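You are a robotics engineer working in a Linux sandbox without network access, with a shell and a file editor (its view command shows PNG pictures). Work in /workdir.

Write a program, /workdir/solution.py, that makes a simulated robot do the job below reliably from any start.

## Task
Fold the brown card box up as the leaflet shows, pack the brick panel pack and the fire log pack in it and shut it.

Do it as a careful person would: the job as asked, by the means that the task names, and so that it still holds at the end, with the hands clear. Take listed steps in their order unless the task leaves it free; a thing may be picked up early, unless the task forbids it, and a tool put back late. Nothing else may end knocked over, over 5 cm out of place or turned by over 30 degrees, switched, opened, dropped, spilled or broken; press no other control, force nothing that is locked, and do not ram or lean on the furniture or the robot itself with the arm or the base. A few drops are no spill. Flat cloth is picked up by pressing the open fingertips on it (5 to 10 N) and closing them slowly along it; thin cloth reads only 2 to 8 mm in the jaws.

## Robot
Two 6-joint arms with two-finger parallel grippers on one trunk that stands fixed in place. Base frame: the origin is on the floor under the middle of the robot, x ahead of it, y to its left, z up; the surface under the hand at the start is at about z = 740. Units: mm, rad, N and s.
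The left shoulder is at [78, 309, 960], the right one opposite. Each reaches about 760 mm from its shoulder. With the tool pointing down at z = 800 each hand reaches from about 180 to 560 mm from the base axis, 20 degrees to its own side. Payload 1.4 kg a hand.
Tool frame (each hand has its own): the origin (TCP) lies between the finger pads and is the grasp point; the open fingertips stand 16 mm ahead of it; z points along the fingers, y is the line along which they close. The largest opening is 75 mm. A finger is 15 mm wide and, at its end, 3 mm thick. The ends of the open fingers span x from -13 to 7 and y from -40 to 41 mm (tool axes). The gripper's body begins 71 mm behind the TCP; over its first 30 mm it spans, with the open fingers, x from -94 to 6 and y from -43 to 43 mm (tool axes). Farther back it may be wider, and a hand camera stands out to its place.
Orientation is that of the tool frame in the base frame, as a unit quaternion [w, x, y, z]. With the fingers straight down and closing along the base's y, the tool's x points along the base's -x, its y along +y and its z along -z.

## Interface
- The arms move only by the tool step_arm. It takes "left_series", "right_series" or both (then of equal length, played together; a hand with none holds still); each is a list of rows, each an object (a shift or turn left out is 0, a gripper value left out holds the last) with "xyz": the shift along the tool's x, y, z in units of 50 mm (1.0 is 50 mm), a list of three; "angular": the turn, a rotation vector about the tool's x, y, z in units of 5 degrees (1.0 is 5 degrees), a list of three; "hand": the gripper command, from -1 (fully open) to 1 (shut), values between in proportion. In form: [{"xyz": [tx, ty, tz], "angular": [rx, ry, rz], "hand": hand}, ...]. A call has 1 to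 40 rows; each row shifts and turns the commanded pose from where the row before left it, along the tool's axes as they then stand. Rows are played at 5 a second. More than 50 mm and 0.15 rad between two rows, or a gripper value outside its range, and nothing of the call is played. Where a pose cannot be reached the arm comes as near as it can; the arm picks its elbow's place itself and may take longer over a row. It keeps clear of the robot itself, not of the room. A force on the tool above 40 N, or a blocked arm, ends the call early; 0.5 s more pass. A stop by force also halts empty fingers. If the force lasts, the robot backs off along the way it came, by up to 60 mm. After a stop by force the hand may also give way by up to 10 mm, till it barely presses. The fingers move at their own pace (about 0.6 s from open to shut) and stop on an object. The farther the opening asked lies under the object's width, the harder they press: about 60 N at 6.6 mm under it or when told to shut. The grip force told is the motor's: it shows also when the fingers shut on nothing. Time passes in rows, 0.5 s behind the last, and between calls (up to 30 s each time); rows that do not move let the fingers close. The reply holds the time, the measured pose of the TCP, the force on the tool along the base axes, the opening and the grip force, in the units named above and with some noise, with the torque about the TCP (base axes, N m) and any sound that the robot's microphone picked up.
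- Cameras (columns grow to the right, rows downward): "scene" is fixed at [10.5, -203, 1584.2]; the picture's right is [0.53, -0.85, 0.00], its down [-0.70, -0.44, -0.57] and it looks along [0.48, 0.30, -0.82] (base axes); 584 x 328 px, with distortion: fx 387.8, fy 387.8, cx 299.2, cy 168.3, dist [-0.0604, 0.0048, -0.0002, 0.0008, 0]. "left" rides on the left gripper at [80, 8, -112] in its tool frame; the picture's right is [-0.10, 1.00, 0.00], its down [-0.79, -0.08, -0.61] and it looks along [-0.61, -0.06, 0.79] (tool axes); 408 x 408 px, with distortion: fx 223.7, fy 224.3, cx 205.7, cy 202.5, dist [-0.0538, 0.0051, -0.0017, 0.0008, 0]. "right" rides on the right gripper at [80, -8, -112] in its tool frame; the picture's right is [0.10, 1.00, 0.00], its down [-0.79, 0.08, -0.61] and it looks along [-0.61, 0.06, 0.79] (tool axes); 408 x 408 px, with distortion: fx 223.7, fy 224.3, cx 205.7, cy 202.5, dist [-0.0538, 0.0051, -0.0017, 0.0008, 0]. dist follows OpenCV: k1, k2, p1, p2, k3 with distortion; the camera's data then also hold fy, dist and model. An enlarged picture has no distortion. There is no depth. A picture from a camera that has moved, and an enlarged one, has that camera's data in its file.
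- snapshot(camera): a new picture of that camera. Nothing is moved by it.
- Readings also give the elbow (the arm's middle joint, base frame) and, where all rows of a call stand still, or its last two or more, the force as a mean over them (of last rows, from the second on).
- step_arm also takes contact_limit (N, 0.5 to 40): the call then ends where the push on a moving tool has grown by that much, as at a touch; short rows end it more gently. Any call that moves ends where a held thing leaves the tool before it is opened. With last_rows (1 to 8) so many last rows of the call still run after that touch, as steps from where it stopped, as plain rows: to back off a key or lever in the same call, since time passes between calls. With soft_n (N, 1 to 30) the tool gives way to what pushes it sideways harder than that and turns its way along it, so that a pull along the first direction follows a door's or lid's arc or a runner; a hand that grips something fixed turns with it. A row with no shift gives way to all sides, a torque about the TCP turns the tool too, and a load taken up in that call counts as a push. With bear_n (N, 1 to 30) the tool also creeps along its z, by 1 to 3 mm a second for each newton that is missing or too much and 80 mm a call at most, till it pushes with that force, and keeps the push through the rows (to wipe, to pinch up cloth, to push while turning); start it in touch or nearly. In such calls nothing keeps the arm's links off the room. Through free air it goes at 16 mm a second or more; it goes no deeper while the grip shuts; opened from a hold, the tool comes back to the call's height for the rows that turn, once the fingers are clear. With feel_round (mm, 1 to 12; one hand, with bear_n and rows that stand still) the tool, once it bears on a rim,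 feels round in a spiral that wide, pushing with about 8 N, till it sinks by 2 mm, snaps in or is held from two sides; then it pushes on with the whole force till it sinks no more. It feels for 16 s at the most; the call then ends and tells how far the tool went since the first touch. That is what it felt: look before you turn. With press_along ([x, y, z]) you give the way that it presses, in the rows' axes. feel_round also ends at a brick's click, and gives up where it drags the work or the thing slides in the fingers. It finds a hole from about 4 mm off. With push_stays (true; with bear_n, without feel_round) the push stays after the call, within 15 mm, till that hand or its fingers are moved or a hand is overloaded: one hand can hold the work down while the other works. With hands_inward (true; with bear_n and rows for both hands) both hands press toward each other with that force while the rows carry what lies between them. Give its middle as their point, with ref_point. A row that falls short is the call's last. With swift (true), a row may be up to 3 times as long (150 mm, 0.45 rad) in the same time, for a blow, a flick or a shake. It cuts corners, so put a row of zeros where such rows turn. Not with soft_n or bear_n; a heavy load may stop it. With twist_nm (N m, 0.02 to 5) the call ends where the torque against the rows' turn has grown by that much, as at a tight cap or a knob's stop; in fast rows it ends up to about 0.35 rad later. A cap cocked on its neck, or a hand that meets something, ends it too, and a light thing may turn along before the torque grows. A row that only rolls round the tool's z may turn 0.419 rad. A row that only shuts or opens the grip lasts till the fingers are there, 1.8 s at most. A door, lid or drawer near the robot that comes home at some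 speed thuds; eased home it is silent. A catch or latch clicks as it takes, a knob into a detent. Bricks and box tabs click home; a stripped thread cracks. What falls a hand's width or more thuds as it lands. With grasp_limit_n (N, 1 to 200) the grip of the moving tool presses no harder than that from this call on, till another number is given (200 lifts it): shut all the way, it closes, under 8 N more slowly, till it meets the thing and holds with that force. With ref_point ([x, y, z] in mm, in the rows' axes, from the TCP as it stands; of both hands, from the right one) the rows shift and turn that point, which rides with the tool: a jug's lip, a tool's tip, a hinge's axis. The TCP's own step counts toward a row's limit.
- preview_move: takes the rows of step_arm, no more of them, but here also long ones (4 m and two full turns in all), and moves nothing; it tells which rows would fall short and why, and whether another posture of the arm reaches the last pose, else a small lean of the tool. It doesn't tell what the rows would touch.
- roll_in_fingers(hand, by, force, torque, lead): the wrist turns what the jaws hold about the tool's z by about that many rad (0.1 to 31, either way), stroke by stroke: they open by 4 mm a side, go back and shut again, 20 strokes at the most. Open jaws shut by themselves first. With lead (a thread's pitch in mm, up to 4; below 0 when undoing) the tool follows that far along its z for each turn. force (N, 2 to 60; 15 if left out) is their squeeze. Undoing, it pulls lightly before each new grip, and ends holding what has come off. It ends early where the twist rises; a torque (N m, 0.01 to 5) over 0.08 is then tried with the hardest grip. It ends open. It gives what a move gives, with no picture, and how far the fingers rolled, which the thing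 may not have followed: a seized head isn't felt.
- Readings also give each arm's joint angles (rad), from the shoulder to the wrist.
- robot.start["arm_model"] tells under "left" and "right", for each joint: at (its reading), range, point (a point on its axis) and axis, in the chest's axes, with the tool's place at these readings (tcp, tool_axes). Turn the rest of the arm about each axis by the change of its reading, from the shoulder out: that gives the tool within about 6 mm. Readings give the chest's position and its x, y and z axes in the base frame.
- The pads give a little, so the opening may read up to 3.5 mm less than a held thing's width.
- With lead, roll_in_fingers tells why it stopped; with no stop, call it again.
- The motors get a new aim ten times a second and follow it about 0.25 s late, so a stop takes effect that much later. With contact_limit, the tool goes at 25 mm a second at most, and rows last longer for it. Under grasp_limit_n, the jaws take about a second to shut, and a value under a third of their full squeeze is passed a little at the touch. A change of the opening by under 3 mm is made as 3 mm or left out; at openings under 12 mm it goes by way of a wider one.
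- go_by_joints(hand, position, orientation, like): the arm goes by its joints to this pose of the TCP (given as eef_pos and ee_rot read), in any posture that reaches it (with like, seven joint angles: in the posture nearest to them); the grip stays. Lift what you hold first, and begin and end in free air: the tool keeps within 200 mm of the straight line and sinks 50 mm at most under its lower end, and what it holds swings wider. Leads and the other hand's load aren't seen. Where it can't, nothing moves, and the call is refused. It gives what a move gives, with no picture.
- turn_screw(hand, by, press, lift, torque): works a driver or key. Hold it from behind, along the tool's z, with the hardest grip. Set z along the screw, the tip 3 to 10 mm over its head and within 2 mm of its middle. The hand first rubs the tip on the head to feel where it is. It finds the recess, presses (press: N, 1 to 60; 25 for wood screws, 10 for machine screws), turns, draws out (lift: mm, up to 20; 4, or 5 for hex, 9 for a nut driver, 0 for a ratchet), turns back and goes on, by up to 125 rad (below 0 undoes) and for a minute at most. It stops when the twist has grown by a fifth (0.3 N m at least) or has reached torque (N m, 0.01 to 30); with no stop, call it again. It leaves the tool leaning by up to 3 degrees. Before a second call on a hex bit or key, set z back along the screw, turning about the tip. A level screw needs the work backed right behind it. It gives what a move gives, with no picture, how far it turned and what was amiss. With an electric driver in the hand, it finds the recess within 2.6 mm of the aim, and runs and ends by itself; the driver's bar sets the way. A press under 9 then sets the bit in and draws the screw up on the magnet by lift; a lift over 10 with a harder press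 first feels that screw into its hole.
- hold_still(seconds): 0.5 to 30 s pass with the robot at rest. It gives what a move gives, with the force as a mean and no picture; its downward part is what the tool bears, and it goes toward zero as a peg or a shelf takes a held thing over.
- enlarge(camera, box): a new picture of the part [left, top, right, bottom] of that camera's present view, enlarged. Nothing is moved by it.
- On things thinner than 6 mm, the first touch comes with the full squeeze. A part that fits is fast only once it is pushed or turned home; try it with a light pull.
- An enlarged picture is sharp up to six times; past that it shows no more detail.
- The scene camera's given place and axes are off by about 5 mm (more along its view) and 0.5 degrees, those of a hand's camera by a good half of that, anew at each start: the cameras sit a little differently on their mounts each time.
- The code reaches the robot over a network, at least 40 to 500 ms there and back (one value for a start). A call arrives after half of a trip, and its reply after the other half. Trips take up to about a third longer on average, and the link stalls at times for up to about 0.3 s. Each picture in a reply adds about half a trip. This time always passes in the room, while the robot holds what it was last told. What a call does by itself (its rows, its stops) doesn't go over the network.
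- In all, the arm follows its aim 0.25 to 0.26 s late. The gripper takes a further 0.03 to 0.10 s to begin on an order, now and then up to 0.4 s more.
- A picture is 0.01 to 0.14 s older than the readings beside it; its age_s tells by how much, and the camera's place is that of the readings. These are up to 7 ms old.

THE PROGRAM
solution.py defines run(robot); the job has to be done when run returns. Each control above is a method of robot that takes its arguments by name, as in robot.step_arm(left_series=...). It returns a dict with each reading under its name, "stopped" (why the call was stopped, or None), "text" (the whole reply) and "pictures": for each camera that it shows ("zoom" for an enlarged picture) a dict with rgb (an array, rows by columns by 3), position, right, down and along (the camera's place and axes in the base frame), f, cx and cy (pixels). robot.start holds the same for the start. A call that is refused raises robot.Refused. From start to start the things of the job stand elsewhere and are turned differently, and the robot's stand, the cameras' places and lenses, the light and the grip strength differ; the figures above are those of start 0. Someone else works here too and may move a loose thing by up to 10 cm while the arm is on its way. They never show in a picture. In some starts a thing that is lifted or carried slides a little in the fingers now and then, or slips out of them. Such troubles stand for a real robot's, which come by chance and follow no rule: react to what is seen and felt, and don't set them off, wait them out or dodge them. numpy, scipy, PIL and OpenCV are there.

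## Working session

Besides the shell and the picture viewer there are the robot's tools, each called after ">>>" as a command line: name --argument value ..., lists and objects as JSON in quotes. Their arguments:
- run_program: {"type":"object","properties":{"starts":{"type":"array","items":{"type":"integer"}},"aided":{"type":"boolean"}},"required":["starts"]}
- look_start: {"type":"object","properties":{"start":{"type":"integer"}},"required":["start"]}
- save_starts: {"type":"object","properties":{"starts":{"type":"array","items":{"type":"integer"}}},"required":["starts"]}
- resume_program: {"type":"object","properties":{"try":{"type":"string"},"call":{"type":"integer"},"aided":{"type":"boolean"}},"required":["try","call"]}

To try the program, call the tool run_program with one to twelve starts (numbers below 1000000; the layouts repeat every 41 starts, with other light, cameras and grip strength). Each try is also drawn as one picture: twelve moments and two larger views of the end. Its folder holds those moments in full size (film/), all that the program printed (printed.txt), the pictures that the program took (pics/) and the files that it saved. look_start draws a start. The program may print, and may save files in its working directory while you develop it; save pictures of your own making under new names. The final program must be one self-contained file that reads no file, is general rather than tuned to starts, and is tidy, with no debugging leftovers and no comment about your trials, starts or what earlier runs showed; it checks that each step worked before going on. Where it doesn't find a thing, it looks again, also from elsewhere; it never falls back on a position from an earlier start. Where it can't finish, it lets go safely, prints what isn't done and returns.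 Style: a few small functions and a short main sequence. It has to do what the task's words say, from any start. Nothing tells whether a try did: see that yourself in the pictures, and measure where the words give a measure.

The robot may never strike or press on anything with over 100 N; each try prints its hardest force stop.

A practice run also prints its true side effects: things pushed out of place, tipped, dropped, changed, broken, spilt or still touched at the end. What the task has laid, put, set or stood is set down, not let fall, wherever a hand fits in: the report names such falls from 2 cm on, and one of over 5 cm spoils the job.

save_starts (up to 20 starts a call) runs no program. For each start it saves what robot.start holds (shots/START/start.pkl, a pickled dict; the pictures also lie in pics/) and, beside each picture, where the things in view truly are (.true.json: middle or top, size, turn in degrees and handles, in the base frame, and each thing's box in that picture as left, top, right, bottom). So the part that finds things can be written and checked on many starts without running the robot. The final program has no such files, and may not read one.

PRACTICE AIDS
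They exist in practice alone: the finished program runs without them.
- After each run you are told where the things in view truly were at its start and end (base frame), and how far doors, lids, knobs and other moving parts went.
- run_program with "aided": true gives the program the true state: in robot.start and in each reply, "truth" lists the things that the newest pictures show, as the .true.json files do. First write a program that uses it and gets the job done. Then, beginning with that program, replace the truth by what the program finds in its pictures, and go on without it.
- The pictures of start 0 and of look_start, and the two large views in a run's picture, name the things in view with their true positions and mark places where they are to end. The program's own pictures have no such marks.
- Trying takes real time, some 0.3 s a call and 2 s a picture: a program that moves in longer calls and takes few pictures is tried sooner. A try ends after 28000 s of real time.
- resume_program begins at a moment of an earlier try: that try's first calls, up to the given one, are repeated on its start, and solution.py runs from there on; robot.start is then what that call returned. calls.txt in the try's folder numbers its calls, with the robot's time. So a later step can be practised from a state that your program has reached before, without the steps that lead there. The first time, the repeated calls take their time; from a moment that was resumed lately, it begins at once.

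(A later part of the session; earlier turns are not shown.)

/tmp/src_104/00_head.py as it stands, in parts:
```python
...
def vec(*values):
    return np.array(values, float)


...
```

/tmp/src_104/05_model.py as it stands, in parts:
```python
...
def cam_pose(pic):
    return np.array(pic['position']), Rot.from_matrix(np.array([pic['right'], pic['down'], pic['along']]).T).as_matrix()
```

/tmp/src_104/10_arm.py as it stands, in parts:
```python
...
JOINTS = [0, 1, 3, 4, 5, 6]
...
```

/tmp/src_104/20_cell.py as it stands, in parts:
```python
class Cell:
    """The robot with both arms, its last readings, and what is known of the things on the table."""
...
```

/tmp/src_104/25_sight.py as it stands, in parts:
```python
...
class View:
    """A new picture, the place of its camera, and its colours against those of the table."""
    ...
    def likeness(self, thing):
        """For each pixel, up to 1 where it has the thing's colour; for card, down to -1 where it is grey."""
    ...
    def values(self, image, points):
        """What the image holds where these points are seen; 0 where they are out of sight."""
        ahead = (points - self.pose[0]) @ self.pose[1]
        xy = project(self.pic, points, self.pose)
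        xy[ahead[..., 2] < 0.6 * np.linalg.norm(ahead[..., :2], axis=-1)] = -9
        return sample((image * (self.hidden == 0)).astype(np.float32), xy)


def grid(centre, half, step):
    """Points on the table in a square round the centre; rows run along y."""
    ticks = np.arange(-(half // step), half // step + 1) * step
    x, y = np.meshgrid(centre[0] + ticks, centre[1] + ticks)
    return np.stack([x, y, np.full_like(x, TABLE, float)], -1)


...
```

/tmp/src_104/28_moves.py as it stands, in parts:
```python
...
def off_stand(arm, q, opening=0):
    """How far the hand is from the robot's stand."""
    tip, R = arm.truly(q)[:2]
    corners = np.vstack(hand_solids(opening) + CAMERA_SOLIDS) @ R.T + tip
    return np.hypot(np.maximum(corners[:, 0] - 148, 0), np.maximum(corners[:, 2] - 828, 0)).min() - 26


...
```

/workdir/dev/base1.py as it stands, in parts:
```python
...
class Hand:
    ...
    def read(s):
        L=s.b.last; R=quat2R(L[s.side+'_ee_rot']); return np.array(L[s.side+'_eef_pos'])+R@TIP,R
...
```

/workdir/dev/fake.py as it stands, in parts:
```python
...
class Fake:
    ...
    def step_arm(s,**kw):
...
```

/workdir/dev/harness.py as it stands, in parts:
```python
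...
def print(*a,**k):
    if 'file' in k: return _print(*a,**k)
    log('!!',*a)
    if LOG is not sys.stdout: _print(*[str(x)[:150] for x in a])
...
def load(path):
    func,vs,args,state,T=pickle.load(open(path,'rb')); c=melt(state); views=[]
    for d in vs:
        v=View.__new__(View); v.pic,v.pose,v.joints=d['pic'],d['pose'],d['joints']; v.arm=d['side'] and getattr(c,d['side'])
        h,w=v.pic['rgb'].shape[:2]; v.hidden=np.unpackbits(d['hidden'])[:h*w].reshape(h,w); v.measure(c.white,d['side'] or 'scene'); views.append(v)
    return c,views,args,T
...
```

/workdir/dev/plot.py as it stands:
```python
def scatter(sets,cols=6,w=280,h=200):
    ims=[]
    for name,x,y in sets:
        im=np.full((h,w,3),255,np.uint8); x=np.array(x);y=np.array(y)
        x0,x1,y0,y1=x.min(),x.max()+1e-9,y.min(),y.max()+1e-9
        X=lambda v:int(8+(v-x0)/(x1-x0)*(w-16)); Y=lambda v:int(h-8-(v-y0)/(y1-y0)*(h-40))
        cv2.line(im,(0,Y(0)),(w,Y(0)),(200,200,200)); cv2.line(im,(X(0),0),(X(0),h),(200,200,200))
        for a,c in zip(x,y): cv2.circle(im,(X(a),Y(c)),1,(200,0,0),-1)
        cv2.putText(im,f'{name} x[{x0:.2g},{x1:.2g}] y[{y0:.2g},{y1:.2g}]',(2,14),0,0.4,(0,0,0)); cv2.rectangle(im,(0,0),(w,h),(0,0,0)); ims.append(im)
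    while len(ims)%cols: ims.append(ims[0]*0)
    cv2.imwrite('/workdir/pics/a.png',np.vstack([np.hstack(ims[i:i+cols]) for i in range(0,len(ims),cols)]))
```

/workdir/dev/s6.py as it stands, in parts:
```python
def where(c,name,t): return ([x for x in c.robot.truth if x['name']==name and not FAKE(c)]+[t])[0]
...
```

```bash
cd /workdir; n=$(grep go_by_joints runs/104_start32/calls.txt | cut -d' ' -f1 | tr '\n' ' '); echo $n; f=$(echo $n | cut -d' ' -f1); sed -n "$((f-22)),$((f+6))p" runs/104_start32/calls.txt | tr '\n' ';'; cat dev/fake.py
```

```text
737 741 752 756 767 771 782 786 797 801 809 812
715 1387.8 s step_arm;716 1389.3 s step_arm;717 1390.9 s step_arm;718 1392.8 s step_arm;719 1394.5 s step_arm;720 1398.1 s step_arm;721 1401.0 s step_arm;722 1409.7 s hold_still;723 1412.9 s step_arm;724 1414.6 s step_arm;725 1415.9 s step_arm;726 1419.3 s step_arm;727 1422.0 s step_arm;728 1425.3 s step_arm;729 1426.6 s hold_still;730 1426.8 s snapshot;731 1427.1 s snapshot;732 1430.0 s step_arm;733 1433.2 s step_arm;734 1434.5 s step_arm;735 1435.9 s step_arm;736 1437.4 s step_arm;737 1438.3 s go_by_joints;738 1439.7 s step_arm;739 1441.4 s step_arm;740 1443.5 s step_arm;741 1444.5 s go_by_joints;742 1446.6 s step_arm;743 1449.7 s step_arm;_rows=Arm.rows
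def rows_(self,goals,push=None,way=None):
    self.__dict__.setdefault('_t',[]).extend(goals); return _rows(self,goals,push,way)
Arm.rows=rows_; Arm.trace=property(lambda s:s.__dict__.setdefault('_t',[])); Arm.learn=lambda s:None
class Fake:
    class Refused(Exception): pass
    def __init__(s,start,cell=None):
        s.start=start; s.r={k:v for k,v in (cell.last if cell else start).items() if k!='pictures'}; s.r['text']=''; s.r['stopped']=None
        s.arms={k:Arm(None,k,start) for k in('left','right')}
        s.aim={k:(getattr(cell,k).aim.copy() if cell else a.rest.copy()) for k,a in s.arms.items()}
        for a in s.arms.values(): a.truly=a.fk
    def step_arm(s,**kw):
        r=dict(s.r); c=s.spy.cell; s.g={k:r[k+'_gripper_width'] for k in s.arms}
        for A in c.arms:
            if not hasattr(A,'now'): A.now=A.goal
        n=max(len(kw.get(k+'_series') or []) for k in s.arms)
        G={A.side:A.trace[:] for A in c.arms}
        for i in range(max(map(len,G.values()))):
            for A in c.arms:
                if i<len(G[A.side]): A.now=G[A.side][i]
                s.g[A.side]=A.grip
            clearance(s)
        for A in c.arms: A.trace.clear()
        for k,a in s.arms.items():
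            rows=kw.get(k+'_series') or []
            assert len(rows)<=40
            q=np.array(r[k+'_joint angles'])
            for row in rows:
                p,R=a.fk(s.aim[k])[:2]; p=p-R@TIP; d=np.array(row.get('xyz',[0,0,0]))*50; w=np.radians(np.array(row.get('angular',[0,0,0]))*5)
                assert np.linalg.norm(d)<=50 and np.linalg.norm(w)<=0.15,(d,w)
                p,R=p+R@d,R@rmat(w); s.aim[k],m=a.ik(p+R@TIP,R,s.aim[k],0)
                if m>1: log('FAKE miss',k,m)
                q[JOINTS]=getattr(c,k).goal
                if 'hand' in row: r[k+'_gripper_width']=round((1-row['hand'])*37.5,1)
            r[k+'_joint angles']=list(q)
        r['time']+=0.5+0.2*max(len(kw.get(k+'_series') or []) for k in s.arms); s.r=r
        return r
    def hold_still(s,**kw): return s.r
    def go_by_joints(s,**kw): return s.r
    def snapshot(s,camera): return dict(s.r,pictures={camera:s.start['pictures'][camera]})
    def enlarge(s,camera,box): return dict(s.r,pictures={'zoom':s.start['pictures'][camera]})
from scipy.spatial import cKDTree
def cloud(opening):
    rng=np.random.default_rng(0); P=[]
    for S in hand_solids(opening)+[block((60,108),(-30,30),(-112,-160)),block((-20,80),(-8,8),(-140,-160))]:
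        for i in range(len(S)):
            for j in range(i): P.append(np.linspace(S[i],S[j],int(np.linalg.norm(S[i]-S[j])/7)+2))
    return np.vstack(P)
_cl={}
def body(a,q,g):
    g=int(round(g/5)*5)
    if g not in _cl: _cl[g]=cloud(g)
    p,R,pts,_=a.truly(q); H=_cl[g]@R.T+p
    links=np.vstack([np.linspace(pts[i],pts[i+1],12) for i in (1,2,3)]+[np.linspace(pts[4],p+R@vec(-44,0,-150),5)])
    return H,_cl[g],links
def guard(H,L,s):
    own=np.vstack([L[:12],np.linspace(vec(60,300*s,830),vec(60,300*s,960),6)])
    return min(np.hypot(np.maximum(H[:,0]-148,0),np.maximum(H[:,2]-828,0)).min()-32,cKDTree(own).query(H)[0].min()-90)
def boxcloud(c):
    P=[];N=[]
    for n,(R,t) in panel_frames(c.angles).items():
        o=np.array(PANELS[n][3],float); E=np.vstack([np.linspace(a,b,int(np.linalg.norm(a-b)/4)+2) for a,b in zip(o,np.roll(o,-1,0))]); E=np.vstack([E,(E+E.mean(0))/2])
        P.append((np.c_[E,np.full(len(E),1.4)]@R.T+t)@c.turn.T+c.origin); N+=[n]*len(E)
    return np.vstack(P),N
RODS={0:(555,-309),1:(455,-209),2:(555,-359),3:(505,-309),4:(505,-259),5:(555,-309),6:(505,-309),7:(505,-259),8:(555,-309),9:(455,-209),10:(555,-209),11:(555,-359),12:(505,-209),13:(555,-159),14:(555,-259),15:(505,-309),16:(505,-159),17:(605,-359),18:(505,-259),19:(455,-209)}
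_n=int(re.search(r'start(\d+)',CK).group(1)) if CK else int(os.environ.get('S',0))
WORST={}; ROD=vec(*RODS[_n])
REC=[]
def clearance(f):
    c=f.spy.cell
    if not getattr(c,'found',0) and not CK or os.environ.get('QUICK'): return
    if 'shift' in [x.function for x in __import__('inspect').stack(0)] and f.g['right']<5: return
    B={a.side:body(a,a.now,f.g[a.side]) for a in c.arms}; os.environ.get('REC') and REC.append((B,boxcloud(c)[0]))
    (H1,_,L1),(H2,_,L2)=B.values(); t1,t2=cKDTree(H1),cKDTree(H2)
    d={'hands':min(t1.query(H2)[0].min(),t1.query(L2)[0].min()-36,t2.query(L1)[0].min()-36,cKDTree(L1).query(L2)[0].min()-72)}
    P,N=boxcloud(c); T=cKDTree(P)
    for k,(H,loc,L) in B.items():
        hi=loc[:,2]<-55; dd,ii=T.query(H[hi]); j=dd.argmin(); d[f'{k}{"cam" if loc[hi][j,0]>20 else ""}-{N[ii[j]]}']=dd[j]
        fi=(loc[:,2]>=-55)&(loc[:,2]<-14); dd,ii=T.query(H[fi]); j=dd.argmin(); d[f'{k}finger-{N[ii[j]]}']=dd[j]+7
        d[k+'-table']=H[hi,2].min()-TABLE
        d[k+'-guard']=guard(H,L,1 if k=='left' else -1)+10
        rod=np.linspace(vec(*ROD,745),vec(*ROD,926),20); t=cKDTree(rod); d[k+'-rod']=min(t.query(H)[0].min()-8,t.query(L)[0].min()-44)
    for a in c.arms: d[a.side+'-J6']=np.degrees(np.minimum(a.now-a.limits[:,0],a.limits[:,1]-a.now)).min()+5
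    d['box-rod']=np.abs(P[:,:2]-ROD).max(1).min()-28
    for k,v in d.items():
        if v<WORST.get(k,999): WORST[k]=v; WHERE[k]=(c.right if 'right-' in k or k=='hands' else c.left).truly((c.right if 'right-' in k or k=='hands' else c.left).now)[0],[x.function for x in __import__('inspect').stack(0)][4:9]
WHERE={}
def best_hold(c,other,since,us,vs,lx=range(-30,31,10),ly=range(-40,41,10),rolls=range(-90,91,30),top=4):
    w='left' if other.side=='right' else 'right'; rec=REC[since:]
    tH=cKDTree(np.vstack([b[w][0][::3] for b,_ in rec])); tL=cKDTree(np.vstack([b[w][2] for b,_ in rec])); tB=cKDTree(np.vstack([p for _,p in rec[::5]])); out=[]
    nominal=rz(90*round(c.heading/90)).T
    for u in us:
      for v in vs:
        for a in [(x,y,r) for x in lx for y in ly for r in rolls]:
            R=c.turn@nominal@tool(*a); p=c.at(u,v,3); H=_cl[0][::5]@R.T+p; hi=_cl[0][::5,2]<-25
            d=(tH.query(H,distance_upper_bound=70)[0].min(),tB.query(H[hi],distance_upper_bound=40)[0].min())
            out.append((min(d[0],60,2*d[1])-0.15*np.hypot(*a[:2])-0.02*abs(a[2]),u,v,a,d))
    out.sort(key=lambda o:-o[0]); n=0
    for sc,u,v,a,d in out:
        R=c.turn@nominal@tool(*a); p=c.at(u,v,3)
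        if not other.reaches([(p,R),(p+UP*90,R)]): continue
        q=other.ik(p,R,other.rest)[0]; H,_,L=body(other,q,0)
        dl=min(tL.query(H)[0].min()-36,tH.query(L)[0].min()-36,tL.query(L)[0].min()-72); foot=guard(H,L,other.sign)
        if dl<20 or foot<8: continue
        log('   HOLD',other.side,u,v,a,np.round(d),round(dl),round(foot)); n+=1
        if n>=top: break
_note=note
def note(c,s):
    w={k:int(v) for k,v in WORST.items() if v<(int(os.environ.get('HD',25)) if k=='hands' or 'rod' in k else 4 if 'finger' in k else 10) and ('finger' not in k or os.environ.get('FING'))}; WORST.clear()
    if w or s.startswith('DONE'): log('  >',s,w,*[WHERE[k] for k in w if 'rod' in k or k=='hands' or 'guard' in k])
_Spy=Spy
class Spy(_Spy):
    def __init__(s,r): super().__init__(r); r.spy=s
import json,glob
_st=pickle.load(open(f'/workdir/shots/{_n}/start.pkl','rb'))
_st['truth']=[t for f in glob.glob(f'/workdir/shots/{_n}/pics/*.true.json') for t in json.load(open(f))['things']]+[dict(name='brass tie rod',centre=[*ROD,836])]
Arm.clasp=(lambda old:lambda s,f:(old(s,f),{12:45}.get(f,3))[1])(Arm.clasp)
_put=put_in
def put_in(c,name,v): _put(c,name,v); c.packs[name]=np.r_[c.at(3,v,0)[:2],c.heading]
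os.chdir('/tmp'); run(Fake(_st,thaw(None,CK) if CK else None))
```

```bash
cd /workdir; cat > solution.py <<'PY'
def run(robot):
    print(robot.start['text'][:1500])
PY
python3 - <<'PY'
import json,glob
seen=set()
for f in glob.glob('/workdir/shots/35/pics/*.true.json'):
    for t in json.load(open(f))['things']:
        if not t['name'].startswith('brown card box ') and (t['name'],tuple(t['centre'])) not in seen:
            seen.add((t['name'],tuple(t['centre']))); print({k:v for k,v in t.items() if k in('name','centre','size','yaw','tilt')})
print(json.load(open('/workdir/shots/35/pics/000_scene.json')))
PY
```

```text
{'name': 'brown card box', 'centre': [476.0, -106.0, 741.0], 'size': [153.0, 128.0, 3.0], 'yaw': -173.0, 'tilt': 0}
{'name': 'brick panel pack', 'centre': [663.0, -1.0, 748.0], 'size': [81.0, 48.0, 16.0], 'yaw': 65.0, 'tilt': 0}
{'name': 'fire log pack', 'centre': [614.0, 99.0, 748.0], 'size': [62.0, 42.0, 17.0], 'yaw': -166.0, 'tilt': 0}
{'name': 'leaflet', 'centre': [556.0, 333.0, 873.0], 'size': [420.0, 193.0, 265.0], 'yaw': 9.0, 'tilt': 0}
{'position': [972.7, -371.4, 1619.4], 'right': [0.6154, 0.7882, 0.0], 'down': [0.644, -0.5028, -0.5766], 'along': [-0.4545, 0.3548, -0.817], 'f': 423.5, 'cx': 299.2, 'cy': 168.3, 'fy': 423.6, 'dist': [-0.0604, 0.0048, -0.0002, 0.0008, 0], 'model': 'radial', 'age_s': 0.051}
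```

>>> resume_program --try "104_start32" --call 733

```text
start 32: the program ran to its end; ended at 1433 s after 0 calls; force stops 0; side effects: none; picture: runs/106_start32/film.png
truly, at the start (base frame, mm): brown card box middle [334.0, 190.0, 741.0], turned -128.0 degrees; brick panel pack middle [539.0, -66.0, 748.0], turned 9.0 degrees; brown card box inside top [335.0, 189.0, 743.0], turned -128.0 degrees; fire log pack middle [657.0, -12.0, 748.0], turned 56.0 degrees; brown card box right side middle [271.0, 110.0, 741.0], turned to -0.0 degrees (shut 90.0, open 0.0); brown card box front wall middle [264.0, 246.0, 741.0], turned to -0.0 degrees (shut 90.0, open 0.0); brown card box right front ear middle [200.0, 166.0, 741.0], turned to -0.0 degrees (shut 90.0, open 0.0); brown card box wall top middle [241.0, 264.0, 741.0], turned to -0.0 degrees (shut 90.0, open 0.0); brown card box inner wall middle [218.0, 281.0, 741.0], turned to -0.0 degrees (shut 90.0, open 0.0); brown card box back wall middle [405.0, 134.0, 741.0], turned to -0.0 degrees (shut 90.0, open 0.0); brown card box right back ear middle [341.0, 55.0, 741.0], turned to 0.0 degrees (shut 90.0, open 0.0); brown card box left side middle [397.0, 270.0, 741.0], turned to -0.0 degrees (shut 90.0, open 0.0); brown card box left front ear middle [327.0, 326.0, 741.0], turned to -0.0 degrees (shut 90.0, open 0.0); brown card box left back ear middle [467.0, 215.0, 741.0], turned to 0.0 degrees (shut 90.0, open 0.0); brown card box lid middle [471.0, 82.0, 741.0], turned to -0.0 degrees (shut 90.0, open 0.0); brown card box right lid wing middle [417.0, 9.0, 741.0], turned to 0.0 degrees (shut 90.0, open 0.0)
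truly, at the end (base frame, mm): brown card box middle [311.0, 96.0, 742.0], turned -90.0 degrees; brick panel pack middle [305.0, -367.0, 748.0], turned -34.0 degrees; brown card box inside top [312.0, 96.0, 743.0], turned -90.0 degrees; fire log pack middle [335.0, -273.0, 748.0], turned 19.0 degrees; brown card box right side middle [310.0, 19.0, 767.0], turned to 89.3 degrees (shut 90.0, open 0.0); brown card box right front ear middle [249.0, 49.0, 767.0], turned to 89.6 degrees (shut 90.0, open 0.0); brown card box right back ear middle [368.0, 47.0, 767.0], turned to 95.6 degrees (shut 90.0, open 0.0); brown card box wall top middle [249.0, 96.0, 792.0], turned to 91.0 degrees (shut 90.0, open 0.0); brown card box inner wall middle [253.0, 96.0, 767.0], turned to 88.2 degrees (shut 90.0, open 0.0); brown card box front wall middle [246.0, 96.0, 767.0], turned to 89.4 degrees (shut 90.0, open 0.0); brown card box left front ear middle [250.0, 144.0, 767.0], turned to 89.6 degrees (shut 90.0, open 0.0); brown card box back wall middle [400.0, 95.0, 742.0], turned to -0.0 degrees (shut 90.0, open 0.0); brown card box left back ear middle [370.0, 144.0, 767.0], turned to 94.0 degrees (shut 90.0, open 0.0); brown card box left side middle [311.0, 173.0, 767.0], turned to 89.3 degrees (shut 90.0, open 0.0); brown card box right lid wing middle [487.0, 24.0, 760.0], turned to 93.3 degrees (shut 90.0, open 0.0); brown card box lid middle [485.0, 95.0, 741.0], turned to 0.0 degrees (shut 90.0, open 0.0)
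truly, parts that move: brown card box right side turns from 90 (shut) to 0 (open) degrees: -0 at the start, -0 to 142.8 on the way, 89.3 at the end; brown card box front wall turns from 90 (shut) to 0 (open) degrees: -0 at the start, -0 to 90.7 on the way, 89.4 at the end; brown card box right front ear turns from 90 (shut) to 0 (open) degrees: -0 at the start, -18.4 to 149.9 on the way, 89.6 at the end; brown card box wall top turns from 90 (shut) to 0 (open) degrees: -0 at the start, -0 to 98.6 on the way, 91 at the end; brown card box inner wall turns from 90 (shut) to 0 (open) degrees: -0 at the start, -0 to 101.1 on the way, 88.2 at the end; brown card box back wall turns from 90 (shut) to 0 (open) degrees: -0 at the start, -1 to 1.2 on the way, -0 at the end; brown card box right back ear turns from 90 (shut) to 0 (open) degrees: 0 at the start, -18.3 to 159.9 on the way, 95.6 at the end; brown card box left side turns from 90 (shut) to 0 (open) degrees: -0 at the start, -0 to 146 on the way, 89.3 at the end
time: 1433.2
left_eef_pos: [307.0, 330.6, 1044.2]
left_ee_rot: [0.19, 0.228, 0.955, -0.028]
left_force: [2.5, -0.6, 2.6]
left_mean force: [2.7, -0.22, 2.29]
left_wrist_torque: [-0.01, -0.04, -0.08]
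left_gripper_width: 74.8
left_grip_force: 0.0
left_joint angles: [-0.155, -0.227, 0.0, 1.768, 1.265, 1.375, -0.59]
left_elbow: [21.0, 293.9, 1216.9]
right_eef_pos: [301.3, 13.4, 842.2]
right_ee_rot: [0.163, -0.014, 0.986, 0.037]
right_force: [0.2, 0.0, 2.2]
right_mean force: [0.68, -0.14, 1.93]
right_wrist_torque: [-0.02, 0.04, 0.07]
right_gripper_width: 60.0
right_grip_force: 0.2
right_joint angles: [0.918, 0.447, 0.0, 1.831, 0.6, 1.78, 0.864]
right_elbow: [141.0, -194.0, 1198.0]
right joints allow a turn about the tool's z of: [1.047, -2.967]
chest position: [-0.1, 0.0, 960.2]
chest axes: [[1.0, 0.0, 0.0], [0.0, 1.0, 0.0], [0.0, 0.0, 1.0]]
```

>>> resume_program --try "104_start32" --call 734

```text
start 32: the program ran to its end; ended at 1435 s after 0 calls; force stops 0; side effects: none; picture: runs/107_start32/film.png
truly, at the start (base frame, mm): brown card box middle [334.0, 190.0, 741.0], turned -128.0 degrees; brick panel pack middle [539.0, -66.0, 748.0], turned 9.0 degrees; brown card box inside top [335.0, 189.0, 743.0], turned -128.0 degrees; fire log pack middle [657.0, -12.0, 748.0], turned 56.0 degrees; brown card box right side middle [271.0, 110.0, 741.0], turned to -0.0 degrees (shut 90.0, open 0.0); brown card box front wall middle [264.0, 246.0, 741.0], turned to -0.0 degrees (shut 90.0, open 0.0); brown card box right front ear middle [200.0, 166.0, 741.0], turned to -0.0 degrees (shut 90.0, open 0.0); brown card box wall top middle [241.0, 264.0, 741.0], turned to -0.0 degrees (shut 90.0, open 0.0); brown card box inner wall middle [218.0, 281.0, 741.0], turned to -0.0 degrees (shut 90.0, open 0.0); brown card box back wall middle [405.0, 134.0, 741.0], turned to -0.0 degrees (shut 90.0, open 0.0); brown card box right back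 ear middle [341.0, 55.0, 741.0], turned to 0.0 degrees (shut 90.0, open 0.0); brown card box left side middle [397.0, 270.0, 741.0], turned to -0.0 degrees (shut 90.0, open 0.0); brown card box left front ear middle [327.0, 326.0, 741.0], turned to -0.0 degrees (shut 90.0, open 0.0); brown card box left back ear middle [467.0, 215.0, 741.0], turned to 0.0 degrees (shut 90.0, open 0.0); brown card box lid middle [471.0, 82.0, 741.0], turned to -0.0 degrees (shut 90.0, open 0.0); brown card box right lid wing middle [417.0, 9.0, 741.0], turned to 0.0 degrees (shut 90.0, open 0.0)
truly, at the end (base frame, mm): brown card box middle [311.0, 96.0, 742.0], turned -90.0 degrees; brick panel pack middle [305.0, -367.0, 748.0], turned -34.0 degrees; brown card box inside top [312.0, 96.0, 743.0], turned -90.0 degrees; fire log pack middle [335.0, -273.0, 748.0], turned 19.0 degrees; brown card box right side middle [310.0, 19.0, 767.0], turned to 89.3 degrees (shut 90.0, open 0.0); brown card box right back ear middle [368.0, 47.0, 767.0], turned to 95.6 degrees (shut 90.0, open 0.0); brown card box inner wall middle [253.0, 96.0, 767.0], turned to 88.2 degrees (shut 90.0, open 0.0); brown card box wall top middle [249.0, 96.0, 792.0], turned to 91.0 degrees (shut 90.0, open 0.0); brown card box front wall middle [246.0, 96.0, 767.0], turned to 89.4 degrees (shut 90.0, open 0.0); brown card box back wall middle [400.0, 95.0, 742.0], turned to -0.0 degrees (shut 90.0, open 0.0); brown card box left back ear middle [370.0, 144.0, 767.0], turned to 94.0 degrees (shut 90.0, open 0.0); brown card box left side middle [311.0, 173.0, 767.0], turned to 89.3 degrees (shut 90.0, open 0.0); brown card box right lid wing middle [487.0, 24.0, 760.0], turned to 93.3 degrees (shut 90.0,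 open 0.0); brown card box lid middle [485.0, 95.0, 741.0], turned to 0.0 degrees (shut 90.0, open 0.0); brown card box left lid wing middle [488.0, 166.0, 760.0], turned to 92.9 degrees (shut 90.0, open 0.0); brass tie rod middle [505.0, -158.0, 836.0], turned 90.0 degrees
truly, parts that move: brown card box right side turns from 90 (shut) to 0 (open) degrees: -0 at the start, -0 to 89.3 on the way, 89.3 at the end; brown card box front wall turns from 90 (shut) to 0 (open) degrees: -0 at the start, -0 to 89.4 on the way, 89.4 at the end; brown card box right front ear turns from 90 (shut) to 0 (open) degrees: -0 at the start, -0 to -0 on the way, -0 at the end; brown card box wall top turns from 90 (shut) to 0 (open) degrees: -0 at the start, -0 to 91 on the way, 91 at the end; brown card box inner wall turns from 90 (shut) to 0 (open) degrees: -0 at the start, -0 to 88.2 on the way, 88.2 at the end; brown card box back wall turns from 90 (shut) to 0 (open) degrees: -0 at the start, -0 to -0 on the way, -0 at the end; brown card box right back ear turns from 90 (shut) to 0 (open) degrees: 0 at the start, 0 to 95.6 on the way, 95.6 at the end; brown card box left side turns from 90 (shut) to 0 (open) degrees: -0 at the start, -0 to 89.3 on the way, 89.3 at the end
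time: 1434.5
left_eef_pos: [306.9, 330.6, 1044.1]
left_ee_rot: [0.189, 0.228, 0.955, -0.028]
left_force: [2.4, -0.5, 2.6]
left_wrist_torque: [-0.03, -0.04, -0.04]
left_gripper_width: 74.8
left_grip_force: 0.0
left_joint angles: [-0.155, -0.227, 0.0, 1.768, 1.265, 1.377, -0.59]
left_elbow: [21.0, 293.8, 1217.0]
right_eef_pos: [296.6, 8.9, 785.8]
right_ee_rot: [0.157, -0.014, 0.987, 0.029]
right_force: [-0.2, 0.2, 1.2]
right_wrist_torque: [-0.05, 0.08, 0.04]
right_gripper_width: 60.0
right_grip_force: 0.0
right_joint angles: [0.922, 0.555, 0.0, 1.916, 0.426, 1.782, 0.867]
right_elbow: [155.9, -173.0, 1184.1]
right hand out of reach, approached as far as the arm can: row 3 (row 3: the arm would meet the robot's body; short by 4.0 mm and 0.0 rad)
right joints allow a turn about the tool's z of: [1.047, -3.142]
chest position: [-0.1, 0.0, 960.2]
chest axes: [[1.0, 0.0, 0.0], [0.0, 1.0, 0.0], [0.0, 0.0, 1.0]]
```

```bash
cd /workdir; cat src/*.py > solution.py; cat >> solution.py <<'PY'

def run(robot):
    import pickle
    st=pickle.load(open('/workdir/shots/32/start.pkl','rb'))
    class R0: start=st
    c=Cell(R0); a=c.right
    def show(r,t):
        q=np.array(r['right_joint angles'])[JOINTS]
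        print(t,r['right_eef_pos'],round(off_stand(a,q,60),1),[l[-110:] for l in r['text'].split('\n') if 'reach' in l or 'short' in l])
    show(robot.start,'start')
    print(robot.preview_move(right_series=[{'xyz':[0,0,0]}])['text'][:300])
    print(robot.preview_move(right_series=[{'xyz':[0,0,-0.04]}])['text'][:300])
    print(robot.preview_move(right_series=[{'xyz':[0,0,0.1]}])['text'][:300])
    show(robot.step_arm(right_series=[{'xyz':[0,0,0]}]*3),'zero')
    show(robot.step_arm(right_series=[{'xyz':[0,0,0.1]}]*1),'down 5')
    show(robot.step_arm(right_series=[{'xyz':[0,0,0.1]}]*1),'down 5')
    print(robot.preview_move(right_series=[{'xyz':[0,0,0]}])['text'][:300])
    show(robot.step_arm(right_series=[{'xyz':[0,0,-0.5]}]*2),'up 50')
PY
```

```text
(no output)
```

>>> resume_program --try "104_start32" --call 734

```text
start 32: the program ran to its end; ended at 1440 s after 8 calls; force stops 0; side effects: none; picture: runs/108_start32/film.png
truly, at the start (base frame, mm): brown card box middle [334.0, 190.0, 741.0], turned -128.0 degrees; brick panel pack middle [539.0, -66.0, 748.0], turned 9.0 degrees; brown card box inside top [335.0, 189.0, 743.0], turned -128.0 degrees; fire log pack middle [657.0, -12.0, 748.0], turned 56.0 degrees; brown card box right side middle [271.0, 110.0, 741.0], turned to -0.0 degrees (shut 90.0, open 0.0); brown card box front wall middle [264.0, 246.0, 741.0], turned to -0.0 degrees (shut 90.0, open 0.0); brown card box right front ear middle [200.0, 166.0, 741.0], turned to -0.0 degrees (shut 90.0, open 0.0); brown card box wall top middle [241.0, 264.0, 741.0], turned to -0.0 degrees (shut 90.0, open 0.0); brown card box inner wall middle [218.0, 281.0, 741.0], turned to -0.0 degrees (shut 90.0, open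 0.0); brown card box back wall middle [405.0, 134.0, 741.0], turned to -0.0 degrees (shut 90.0, open 0.0); brown card box right back ear middle [341.0, 55.0, 741.0], turned to 0.0 degrees (shut 90.0, open 0.0); brown card box left side middle [397.0, 270.0, 741.0], turned to -0.0 degrees (shut 90.0, open 0.0); brown card box left front ear middle [327.0, 326.0, 741.0], turned to -0.0 degrees (shut 90.0, open 0.0); brown card box left back ear middle [467.0, 215.0, 741.0], turned to 0.0 degrees (shut 90.0, open 0.0); brown card box lid middle [471.0, 82.0, 741.0], turned to -0.0 degrees (shut 90.0, open 0.0); brown card box right lid wing middle [417.0, 9.0, 741.0], turned to 0.0 degrees (shut 90.0, open 0.0)
truly, at the end (base frame, mm): brown card box middle [311.0, 96.0, 742.0], turned -90.0 degrees; brick panel pack middle [305.0, -367.0, 748.0], turned -34.0 degrees; brown card box inside top [312.0, 96.0, 743.0], turned -90.0 degrees; fire log pack middle [335.0, -273.0, 748.0], turned 19.0 degrees; brown card box right side middle [310.0, 19.0, 767.0], turned to 89.3 degrees (shut 90.0, open 0.0); brown card box wall top middle [249.0, 96.0, 792.0], turned to 91.0 degrees (shut 90.0, open 0.0); brown card box right back ear middle [368.0, 47.0, 767.0], turned to 95.6 degrees (shut 90.0, open 0.0); brown card box inner wall middle [253.0, 96.0, 767.0], turned to 88.2 degrees (shut 90.0, open 0.0); brown card box front wall middle [246.0, 96.0, 767.0], turned to 89.4 degrees (shut 90.0, open 0.0); brown card box back wall middle [400.0, 95.0, 742.0], turned to -0.0 degrees (shut 90.0, open 0.0); brown card box left back ear middle [370.0, 144.0, 767.0], turned to 94.0 degrees (shut 90.0, open 0.0); brown card box left side middle [311.0, 173.0, 767.0], turned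 to 89.3 degrees (shut 90.0, open 0.0); brown card box right lid wing middle [487.0, 24.0, 760.0], turned to 93.3 degrees (shut 90.0, open 0.0); brown card box lid middle [485.0, 95.0, 741.0], turned to 0.0 degrees (shut 90.0, open 0.0); brown card box left lid wing middle [488.0, 166.0, 760.0], turned to 92.9 degrees (shut 90.0, open 0.0); brass tie rod middle [505.0, -158.0, 836.0], turned 90.0 degrees
truly, parts that move: brown card box right side turns from 90 (shut) to 0 (open) degrees: -0 at the start, -0 to 89.3 on the way, 89.3 at the end; brown card box front wall turns from 90 (shut) to 0 (open) degrees: -0 at the start, -0 to 89.4 on the way, 89.4 at the end; brown card box right front ear turns from 90 (shut) to 0 (open) degrees: -0 at the start, -0 to -0 on the way, -0 at the end; brown card box wall top turns from 90 (shut) to 0 (open) degrees: -0 at the start, -0 to 91 on the way, 91 at the end; brown card box inner wall turns from 90 (shut) to 0 (open) degrees: -0 at the start, -0 to 88.2 on the way, 88.2 at the end; brown card box back wall turns from 90 (shut) to 0 (open) degrees: -0 at the start, -0 to -0 on the way, -0 at the end; brown card box right back ear turns from 90 (shut) to 0 (open) degrees: 0 at the start, 0 to 95.6 on the way, 95.6 at the end; brown card box left side turns from 90 (shut) to 0 (open) degrees: -0 at the start, -0 to 89.3 on the way, 89.3 at the end
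start [296.6, 8.9, 785.8] -4.0 ["roached as far as the arm can: row 3 (row 3: the arm would meet the robot's body; short by 4.0 mm and 0.0 rad)"]
every row is in reach
every row is in reach
right hand would fall short: row 1 (row 1: the arm would meet the robot's body; short by 5.0 mm and 0.0 rad; no clear posture reaches the last pose from here; it does with the tool turned by [-0.175, 0.175, -0.052] rad about the base axes)
zero [299.6, 13.0, 786.5] -3.9 []
down 5 [299.5, 12.9, 786.4] -3.9 ["roached as far as the arm can: row 1 (row 1: the arm would meet the robot's body; short by 5.0 mm and 0.0 rad)"]
down 5 [299.4, 12.8, 786.3] -4.1 ["roached as far as the arm can: row 1 (row 1: the arm would meet the robot's body; short by 5.0 mm and 0.0 rad)"]
every row is in reach
up 50 [285.6, 11.9, 821.3] 20.7 []
```

```bash
cd /workdir; cat off.sh; cat src/*.py > solution.py; cat >> solution.py <<'PY'

def run(robot):
    import pickle
    st=pickle.load(open('/workdir/shots/25/start.pkl','rb'))
    class R0: start=st
    c=Cell(R0); r=robot.start
    for a in c.arms:
        q=np.array(r[a.side+'_joint angles'])[JOINTS]
        print(a.side,r[a.side+'_eef_pos'],r[a.side+'_ee_rot'],q,round(off_stand(a,q,30),1))
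    print([l for l in r['text'].split('\n') if 'reach' in l or 'short' in l])
PY
cat > /tmp/redge.py <<'PY'
import glob,json,os,pickle,sys
exec(''.join(open(f).read() for f in sorted(glob.glob('/workdir/src/*.py'))))
def view_of(p,c,arm):
    j=json.load(open(p[:-3]+'json')); j['rgb']=cv2.imread(p)[...,::-1].copy()
    class Rb:
        def snapshot(s,camera): return {'pictures':{camera:j}}
    c.robot=Rb(); v=View(c,arm); v.pose=cam_pose(j); return v
def drops(view,points):
    grey = view.values(-view.likeness('card'), points) > 0.7
    light = view.values(view.light, points)
    usable = grey[:-4] & grey[4:] & (light[:-4] > -0.4)
    drop = np.where(usable, light[:-4] - light[4:], 0).clip(-0.5, 0.5).sum(1) / np.maximum(usable.sum(1), 20)
    return int(points[2+drop.argmax(),0,1]),round(float(drop.max()),2)
st=pickle.load(open('/workdir/shots/25/start.pkl','rb'))
class R0: start=st
out=[]
for d in sorted(glob.glob('/workdir/runs/10[0-4]_start*')):
    c=Cell(R0); res={}
    for p in sorted(glob.glob(d+'/pics/[01][0-9][0-9]_[lr]*.png')):
        j=json.load(open(p[:-3]+'json')); pos=j['position']; side='left' if 'left' in p else 'right'
        if side in res or abs(j['along'][1])>0.2 or pos[2]<1080 or not 240<abs(pos[1])<310: continue
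        a=getattr(c,side); res[side]=drops(view_of(p,c,a),grid((430,300),200,2)*[1,a.sign,1])
    out.append(f"{d.split('start')[1]}: L{res.get('left')} R{res.get('right')}")
print('\n'.join('   '.join(out[i:i+3]) for i in range(0,len(out),3)))
PY
python3 /tmp/redge.py
```

```text
#!/bin/bash
# run a script offline with the library
cd /workdir; export OMP_NUM_THREADS=1 OPENBLAS_NUM_THREADS=1; { cat src/*.py; echo; echo "CK=None; AID=str(); STOP=99; RETRY=9"; cat dev/harness.py dev/plot.py; cat "$@"; } > /tmp/off_$$.py; python3 /tmp/off_$$.py; rm /tmp/off_$$.py
1: L(306, 0.5) R(-396, 0.16)   14: L(274, 0.5) R(-424, 0.08)   19: L(322, 0.4) R(-388, 0.13)
4: L(274, 0.26) R(-436, 0.1)   6: L(228, 0.47) R(-482, 0.11)   9: L(318, 0.46) R(-386, 0.14)
41: L(210, 0.45) R(-484, 0.09)   42: L(306, 0.47) R(-402, 0.21)   46: L(210, 0.39) R(-490, 0.1)
50: L(320, 0.49) R(-384, 0.13)   52: L(182, 0.46) R(-478, 0.04)   54: L(370, 0.5) R(-284, 0.04)
57: L(370, 0.43) R(-338, 0.07)   58: L(200, 0.42) R(-238, 0.03)   20: L(314, 0.5) R(-378, 0.09)
21: L(338, 0.46) R(-374, 0.12)   22: L(312, 0.5) R(-384, 0.08)   23: L(286, 0.5) R(-434, 0.2)
24: L(222, 0.44) R(-486, 0.11)   25: L(374, 0.5) R(-342, 0.13)   26: L(268, 0.49) R(-434, 0.15)
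27: L(210, 0.46) R(-490, 0.11)   28: L(212, 0.28) R(-466, 0.05)   29: L(266, 0.5) R(-430, 0.22)
30: L(264, 0.28) R(-432, 0.17)   31: L(316, 0.5) R(-298, 0.05)   32: L(376, 0.49) R(-288, 0.08)
33: L(206, 0.37) R(-454, 0.03)   34: L(308, 0.47) R(-270, 0.07)   35: L(474, 0.15) R(-332, 0.25)
```

>>> resume_program --try "103_start25" --call 430

```text
start 25: the program ran to its end; ended at 754 s after 0 calls; force stops 0; side effects: order box lid is still touched; picture: runs/109_start25/film.png
truly, at the start (base frame, mm): brown card box middle [409.0, 211.0, 741.0], turned -96.0 degrees; brick panel pack middle [402.0, -32.0, 748.0], turned -173.0 degrees; brown card box inside top [410.0, 211.0, 743.0], turned -96.0 degrees; fire log pack middle [577.0, -41.0, 748.0], turned 72.0 degrees; brass tie rod middle [455.0, -159.0, 836.0], turned 90.0 degrees; brown card box front wall middle [319.0, 221.0, 741.0], turned to -0.0 degrees (shut 90.0, open 0.0); brown card box wall top middle [291.0, 224.0, 741.0], turned to -0.0 degrees (shut 90.0, open 0.0); brown card box inner wall middle [262.0, 227.0, 741.0], turned to -0.0 degrees (shut 90.0, open 0.0); brown card box left front ear middle [330.0, 322.0, 741.0], turned to -0.0 degrees (shut 90.0, open 0.0); brown card box right front ear middle [308.0, 120.0, 741.0], turned to -0.0 degrees (shut 90.0, open 0.0); brown card box left side middle [420.0, 313.0, 741.0], turned to -0.0 degrees (shut 90.0, open 0.0); brown card box right side middle [397.0, 110.0, 741.0], turned to -0.0 degrees (shut 90.0, open 0.0); brown card box back wall middle [498.0, 202.0, 741.0], turned to -0.0 degrees (shut 90.0, open 0.0); stair tread middle [432.0, -270.0, 773.0], turned 96.0 degrees; brown card box left back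 ear middle [508.0, 303.0, 741.0], turned to 0.0 degrees (shut 90.0, open 0.0); stair tread middle [553.0, -157.0, 773.0], turned 84.0 degrees
truly, at the end (base frame, mm): brown card box middle [396.0, 72.0, 742.0], turned -90.0 degrees; brick panel pack middle [305.0, -384.0, 748.0], turned 130.0 degrees; brown card box inside top [397.0, 72.0, 743.0], turned -90.0 degrees; fire log pack middle [301.0, -286.0, 748.0], turned 45.0 degrees; brown card box lid middle [570.0, 73.0, 741.0], turned to 0.0 degrees (shut 90.0, open 0.0); brown card box back wall middle [485.0, 73.0, 741.0], turned to -0.0 degrees (shut 90.0, open 0.0); brown card box right front ear middle [334.0, 23.0, 769.0], turned to 88.5 degrees (shut 90.0, open 0.0); brown card box left back ear middle [461.0, 123.0, 769.0], turned to 79.7 degrees (shut 90.0, open 0.0); brown card box left lid wing middle [572.0, 164.0, 742.0], turned to 0.1 degrees (shut 90.0, open 0.0); brown card box right side middle [396.0, -6.0, 767.0], turned to 86.8 degrees (shut 90.0, open 0.0); brown card box right back ear middle [457.0, 23.0, 769.0], turned to 88.5 degrees (shut 90.0, open 0.0); brown card box front wall middle [306.0, 72.0, 742.0], turned to 0.5 degrees (shut 90.0, open 0.0); brown card box wall top middle [277.0, 72.0, 742.0], turned to 0.4 degrees (shut 90.0, open 0.0); brown card box lid flap middle [650.0, 73.0, 741.0], turned to 0.0 degrees (shut 90.0, open 0.0); brown card box right lid wing middle [573.0, -18.0, 742.0], turned to 0.0 degrees (shut 90.0, open 0.0); brown card box inner wall middle [248.0, 72.0, 742.0], turned to -0.0 degrees (shut 90.0, open 0.0)
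truly, parts that move: brown card box front wall turns from 90 (shut) to 0 (open) degrees: -0 at the start, -0.1 to 0.5 on the way, 0.5 at the end; brown card box wall top turns from 90 (shut) to 0 (open) degrees: -0 at the start, -0 to 0.4 on the way, 0.4 at the end; brown card box inner wall turns from 90 (shut) to 0 (open) degrees: -0 at the start, -0 to -0 on the way, -0 at the end; brown card box left front ear turns from 90 (shut) to 0 (open) degrees: -0 at the start, -27.1 to 0.1 on the way, -11.9 at the end; brown card box right front ear turns from 90 (shut) to 0 (open) degrees: -0 at the start, -25.4 to 149.1 on the way, 88.5 at the end; brown card box left side turns from 90 (shut) to 0 (open) degrees: -0 at the start, -0 to 146 on the way, 85.7 at the end; brown card box right side turns from 90 (shut) to 0 (open) degrees: -0 at the start, -0 to 145.4 on the way, 86.8 at the end; brown card box back wall turns from 90 (shut) to 0 (open) degrees: -0 at the start, -1.7 to 0.2 on the way, -0 at the end
left [528.0, 106.2, 757.6] [0.118, 0.234, 0.953, -0.15] [ 0.312  1.063  1.124  0.689  1.29  -0.133] 225.8
right [332.7, 46.7, 845.6] [-0.145, 0.703, -0.691, -0.089] [ 0.911  0.583  1.607  0.639  1.429 -0.654] 126.2
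['right hand out of reach, approached as far as the arm can: row 4 (row 4: the arm would meet the other arm; short by 4.0 mm and 0.0 rad)']
```

```bash
cd /workdir; cat > /tmp/redge2.py <<'PY'
src=open('/tmp/redge.py').read().split('out=[]')[0]; exec(src)
def pick(d,side):
    for p in sorted(glob.glob(d+'/pics/[01][0-9][0-9]_'+side+'.png')):
        j=json.load(open(p[:-3]+'json')); pos=j['position']
        if abs(j['along'][1])<=0.2 and pos[2]>=1080 and 240<abs(pos[1])<310: return p
if __name__=='__main__':
    ims=[cv2.imread(pick(glob.glob(f'/workdir/runs/10[0-4]_start{s}')[0],side))[:300] for s,side in((35,'right'),(35,'left'),(29,'right'),(4,'left'))]
    cv2.imwrite('/tmp/edges.png',np.hstack(ims))
PY
python3 /tmp/redge2.py
```

```text
(no output)
```

View /tmp/edges.png

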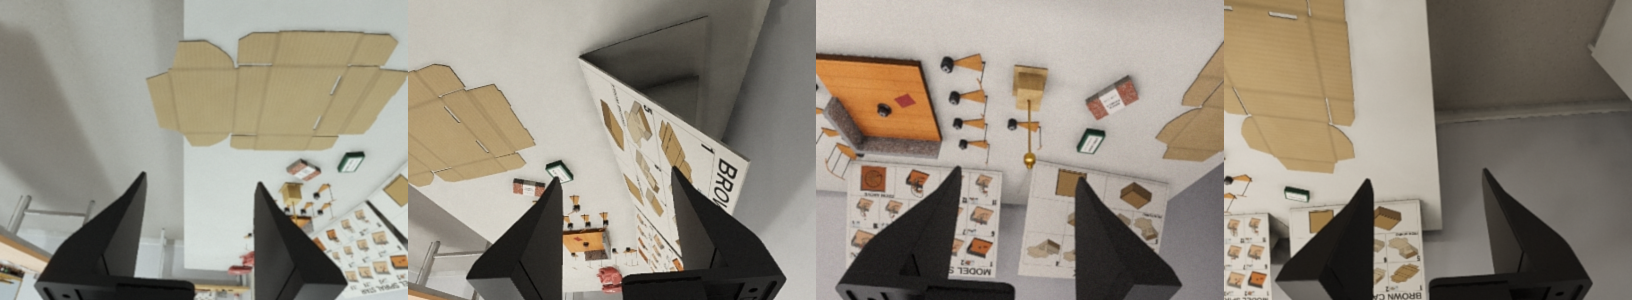

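>>> save_starts --starts '[76,117,158,199,240,281,322,363]'

```text
shots/76: start.pkl, pics/000_scene.true.json, pics/000_right.true.json, pics/000_left.true.json
shots/117: start.pkl, pics/000_scene.true.json, pics/000_right.true.json, pics/000_left.true.json
shots/158: start.pkl, pics/000_scene.true.json, pics/000_right.true.json, pics/000_left.true.json
shots/199: start.pkl, pics/000_scene.true.json, pics/000_right.true.json, pics/000_left.true.json
shots/240: start.pkl, pics/000_scene.true.json, pics/000_right.true.json, pics/000_left.true.json
shots/281: start.pkl, pics/000_scene.true.json, pics/000_right.true.json, pics/000_left.true.json
shots/322: start.pkl, pics/000_scene.true.json, pics/000_right.true.json, pics/000_left.true.json
shots/363: start.pkl, pics/000_scene.true.json, pics/000_right.true.json, pics/000_left.true.json
```

```bash
cd /workdir; cat > /tmp/redge3.py <<'PY'
__name__='x'; exec(open('/tmp/redge2.py').read())
def stat(view,points):
    grey = view.values(-view.likeness('card'), points) > 0.7
    light = view.values(view.light, points)
    usable = grey[:-8] & grey[8:] & (light[:-8] > -0.4)
    drops = vec(*[np.percentile(d[u], 25) if u.sum() >= 20 else 0 for d, u in zip(light[:-8] - light[8:], usable)])
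    rows = np.flatnonzero(drops >= 0.8 * drops.max())
    return points[4+int(np.median(rows)) if len(rows) else -1,0],round(float(drops.max()),2)
out=[]
for d in sorted(glob.glob('/workdir/runs/10[0-4]_start*')):
    c=Cell(R0); s=d.split('start')[1]+':'
    for a in c.arms:
        p,v=stat(view_of(pick(d,a.side),c,a),grid((430,300),200,2)*[1,a.sign,1]); s+=f' {p[1]:.0f}/{v}'
    out.append(s)
print('\n'.join('   '.join(out[i:i+5]) for i in range(0,len(out),5)))
ims=[]
for n in (35,76,117,158,199,240,281,322,363):
    st=pickle.load(open(f'/workdir/shots/{n}/start.pkl','rb')); R0.start=st; c=Cell(R0)
    p,v=stat(view_of(f'/workdir/shots/{n}/pics/000_right.png',c,c.right),grid((430,300),200,2)*[1,-1,1])
    print(n,p[1],v,st['left_eef_pos'],st['right_eef_pos']); ims.append(cv2.resize(cv2.imread(f'/workdir/shots/{n}/pics/000_right.png')[:260],None,fx=.5,fy=.5))
cv2.imwrite('/tmp/edges.png',np.hstack(ims))
PY
sleep 20; python3 /tmp/redge3.py
```

```text
1: 304/0.55 -388/0.0   14: 274/0.77 -366/0.0   19: 320/0.57 -382/0.01   4: 270/0.15 -222/0.0   6: 228/0.59 -380/0.0
9: 318/0.49 -378/0.02   41: 210/0.55 -500/-0.0   42: 306/0.54 -392/0.01   46: 208/0.4 -500/-0.0   50: 318/0.64 -280/0.01
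52: 180/0.57 -308/0.0   54: 370/0.61 -286/0.0   57: 368/0.42 -142/0.0   58: 196/0.57 -134/0.0   20: 314/0.67 -372/0.0
21: 336/0.56 -314/0.01   22: 312/0.6 -404/0.0   23: 280/0.72 -330/0.0   24: 220/0.69 -274/0.0   25: 376/0.6 -362/0.01
26: 268/0.63 -330/0.0   27: 212/0.62 -386/0.0   28: 212/0.3 -500/-0.0   29: 262/0.78 -426/0.02   30: 260/0.37 -426/0.0
31: 316/0.82 -428/0.0   32: 372/0.58 -500/-0.0   33: 206/0.38 -500/-0.0   34: 300/0.7 -332/0.0   35: 276/0.06 -332/0.25
35 -352.0 0.18 [357.4, 168.7, 952.0] [251.9, -471.0, 995.7]
76 -312.0 0.11 [260.1, 83.5, 989.7] [296.1, -152.0, 999.5]
117 -318.0 0.19 [361.5, 161.1, 952.5] [336.0, -205.0, 983.0]
158 -320.0 0.17 [255.9, 99.9, 1016.1] [298.7, -146.5, 991.2]
199 -316.0 0.13 [310.3, 124.6, 989.1] [342.6, -193.7, 951.8]
240 -312.0 0.19 [322.5, 85.4, 952.7] [306.8, -126.1, 952.1]
281 -310.0 0.12 [255.4, 98.3, 1008.7] [291.0, -162.1, 1013.4]
322 -320.0 0.21 [316.5, 113.2, 978.3] [285.0, -171.1, 1022.5]
363 -464.0 0.15 [319.8, 102.6, 981.8] [349.2, -181.1, 951.9]
```

View /tmp/edges.png

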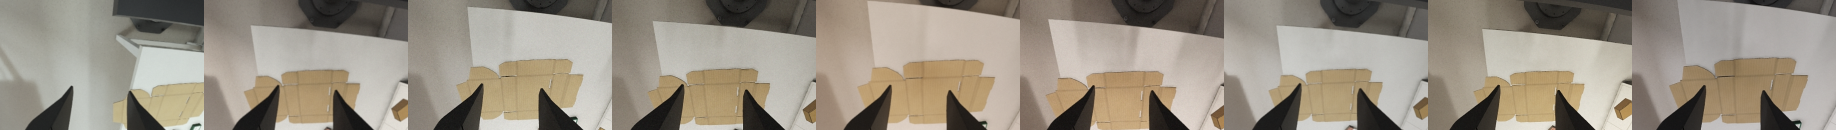

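```bash
cd /workdir; python3 - <<'PY'
import json,glob
for n in (35,76,117,158,199,240,281,322,363):
    T={t['name']:t for f in glob.glob(f'shots/{n}/pics/*.true.json') for t in json.load(open(f))['things']}
    print(n,[(k[:5],T[k]['centre'][:2],T[k]['yaw']) for k in('brown card box','brick panel pack','fire log pack','leaflet','brass tie rod') if k in T])
PY
```

```text
35 [('brown', [476.0, -106.0], -173.0), ('brick', [663.0, -1.0], 65.0), ('fire ', [614.0, 99.0], -166.0), ('leafl', [556.0, 333.0], 9.0)]
76 [('brown', [476.0, -106.0], -173.0), ('brick', [663.0, -1.0], 65.0), ('fire ', [614.0, 99.0], -166.0)]
117 [('brown', [476.0, -106.0], -173.0), ('brick', [663.0, -1.0], 65.0), ('fire ', [614.0, 99.0], -166.0), ('leafl', [556.0, 333.0], 9.0)]
158 [('brown', [476.0, -106.0], -173.0), ('brick', [663.0, -1.0], 65.0), ('fire ', [614.0, 99.0], -166.0)]
199 [('brown', [476.0, -106.0], -173.0), ('brick', [663.0, -1.0], 65.0), ('fire ', [614.0, 99.0], -166.0)]
240 [('brown', [476.0, -106.0], -173.0), ('brick', [663.0, -1.0], 65.0), ('fire ', [614.0, 99.0], -166.0)]
281 [('brown', [476.0, -106.0], -173.0), ('brick', [663.0, -1.0], 65.0), ('fire ', [614.0, 99.0], -166.0)]
322 [('brown', [476.0, -106.0], -173.0), ('brick', [663.0, -1.0], 65.0), ('fire ', [614.0, 99.0], -166.0), ('leafl', [556.0, 333.0], 9.0)]
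363 [('brown', [476.0, -106.0], -173.0), ('brick', [663.0, -1.0], 65.0), ('fire ', [614.0, 99.0], -166.0)]
```

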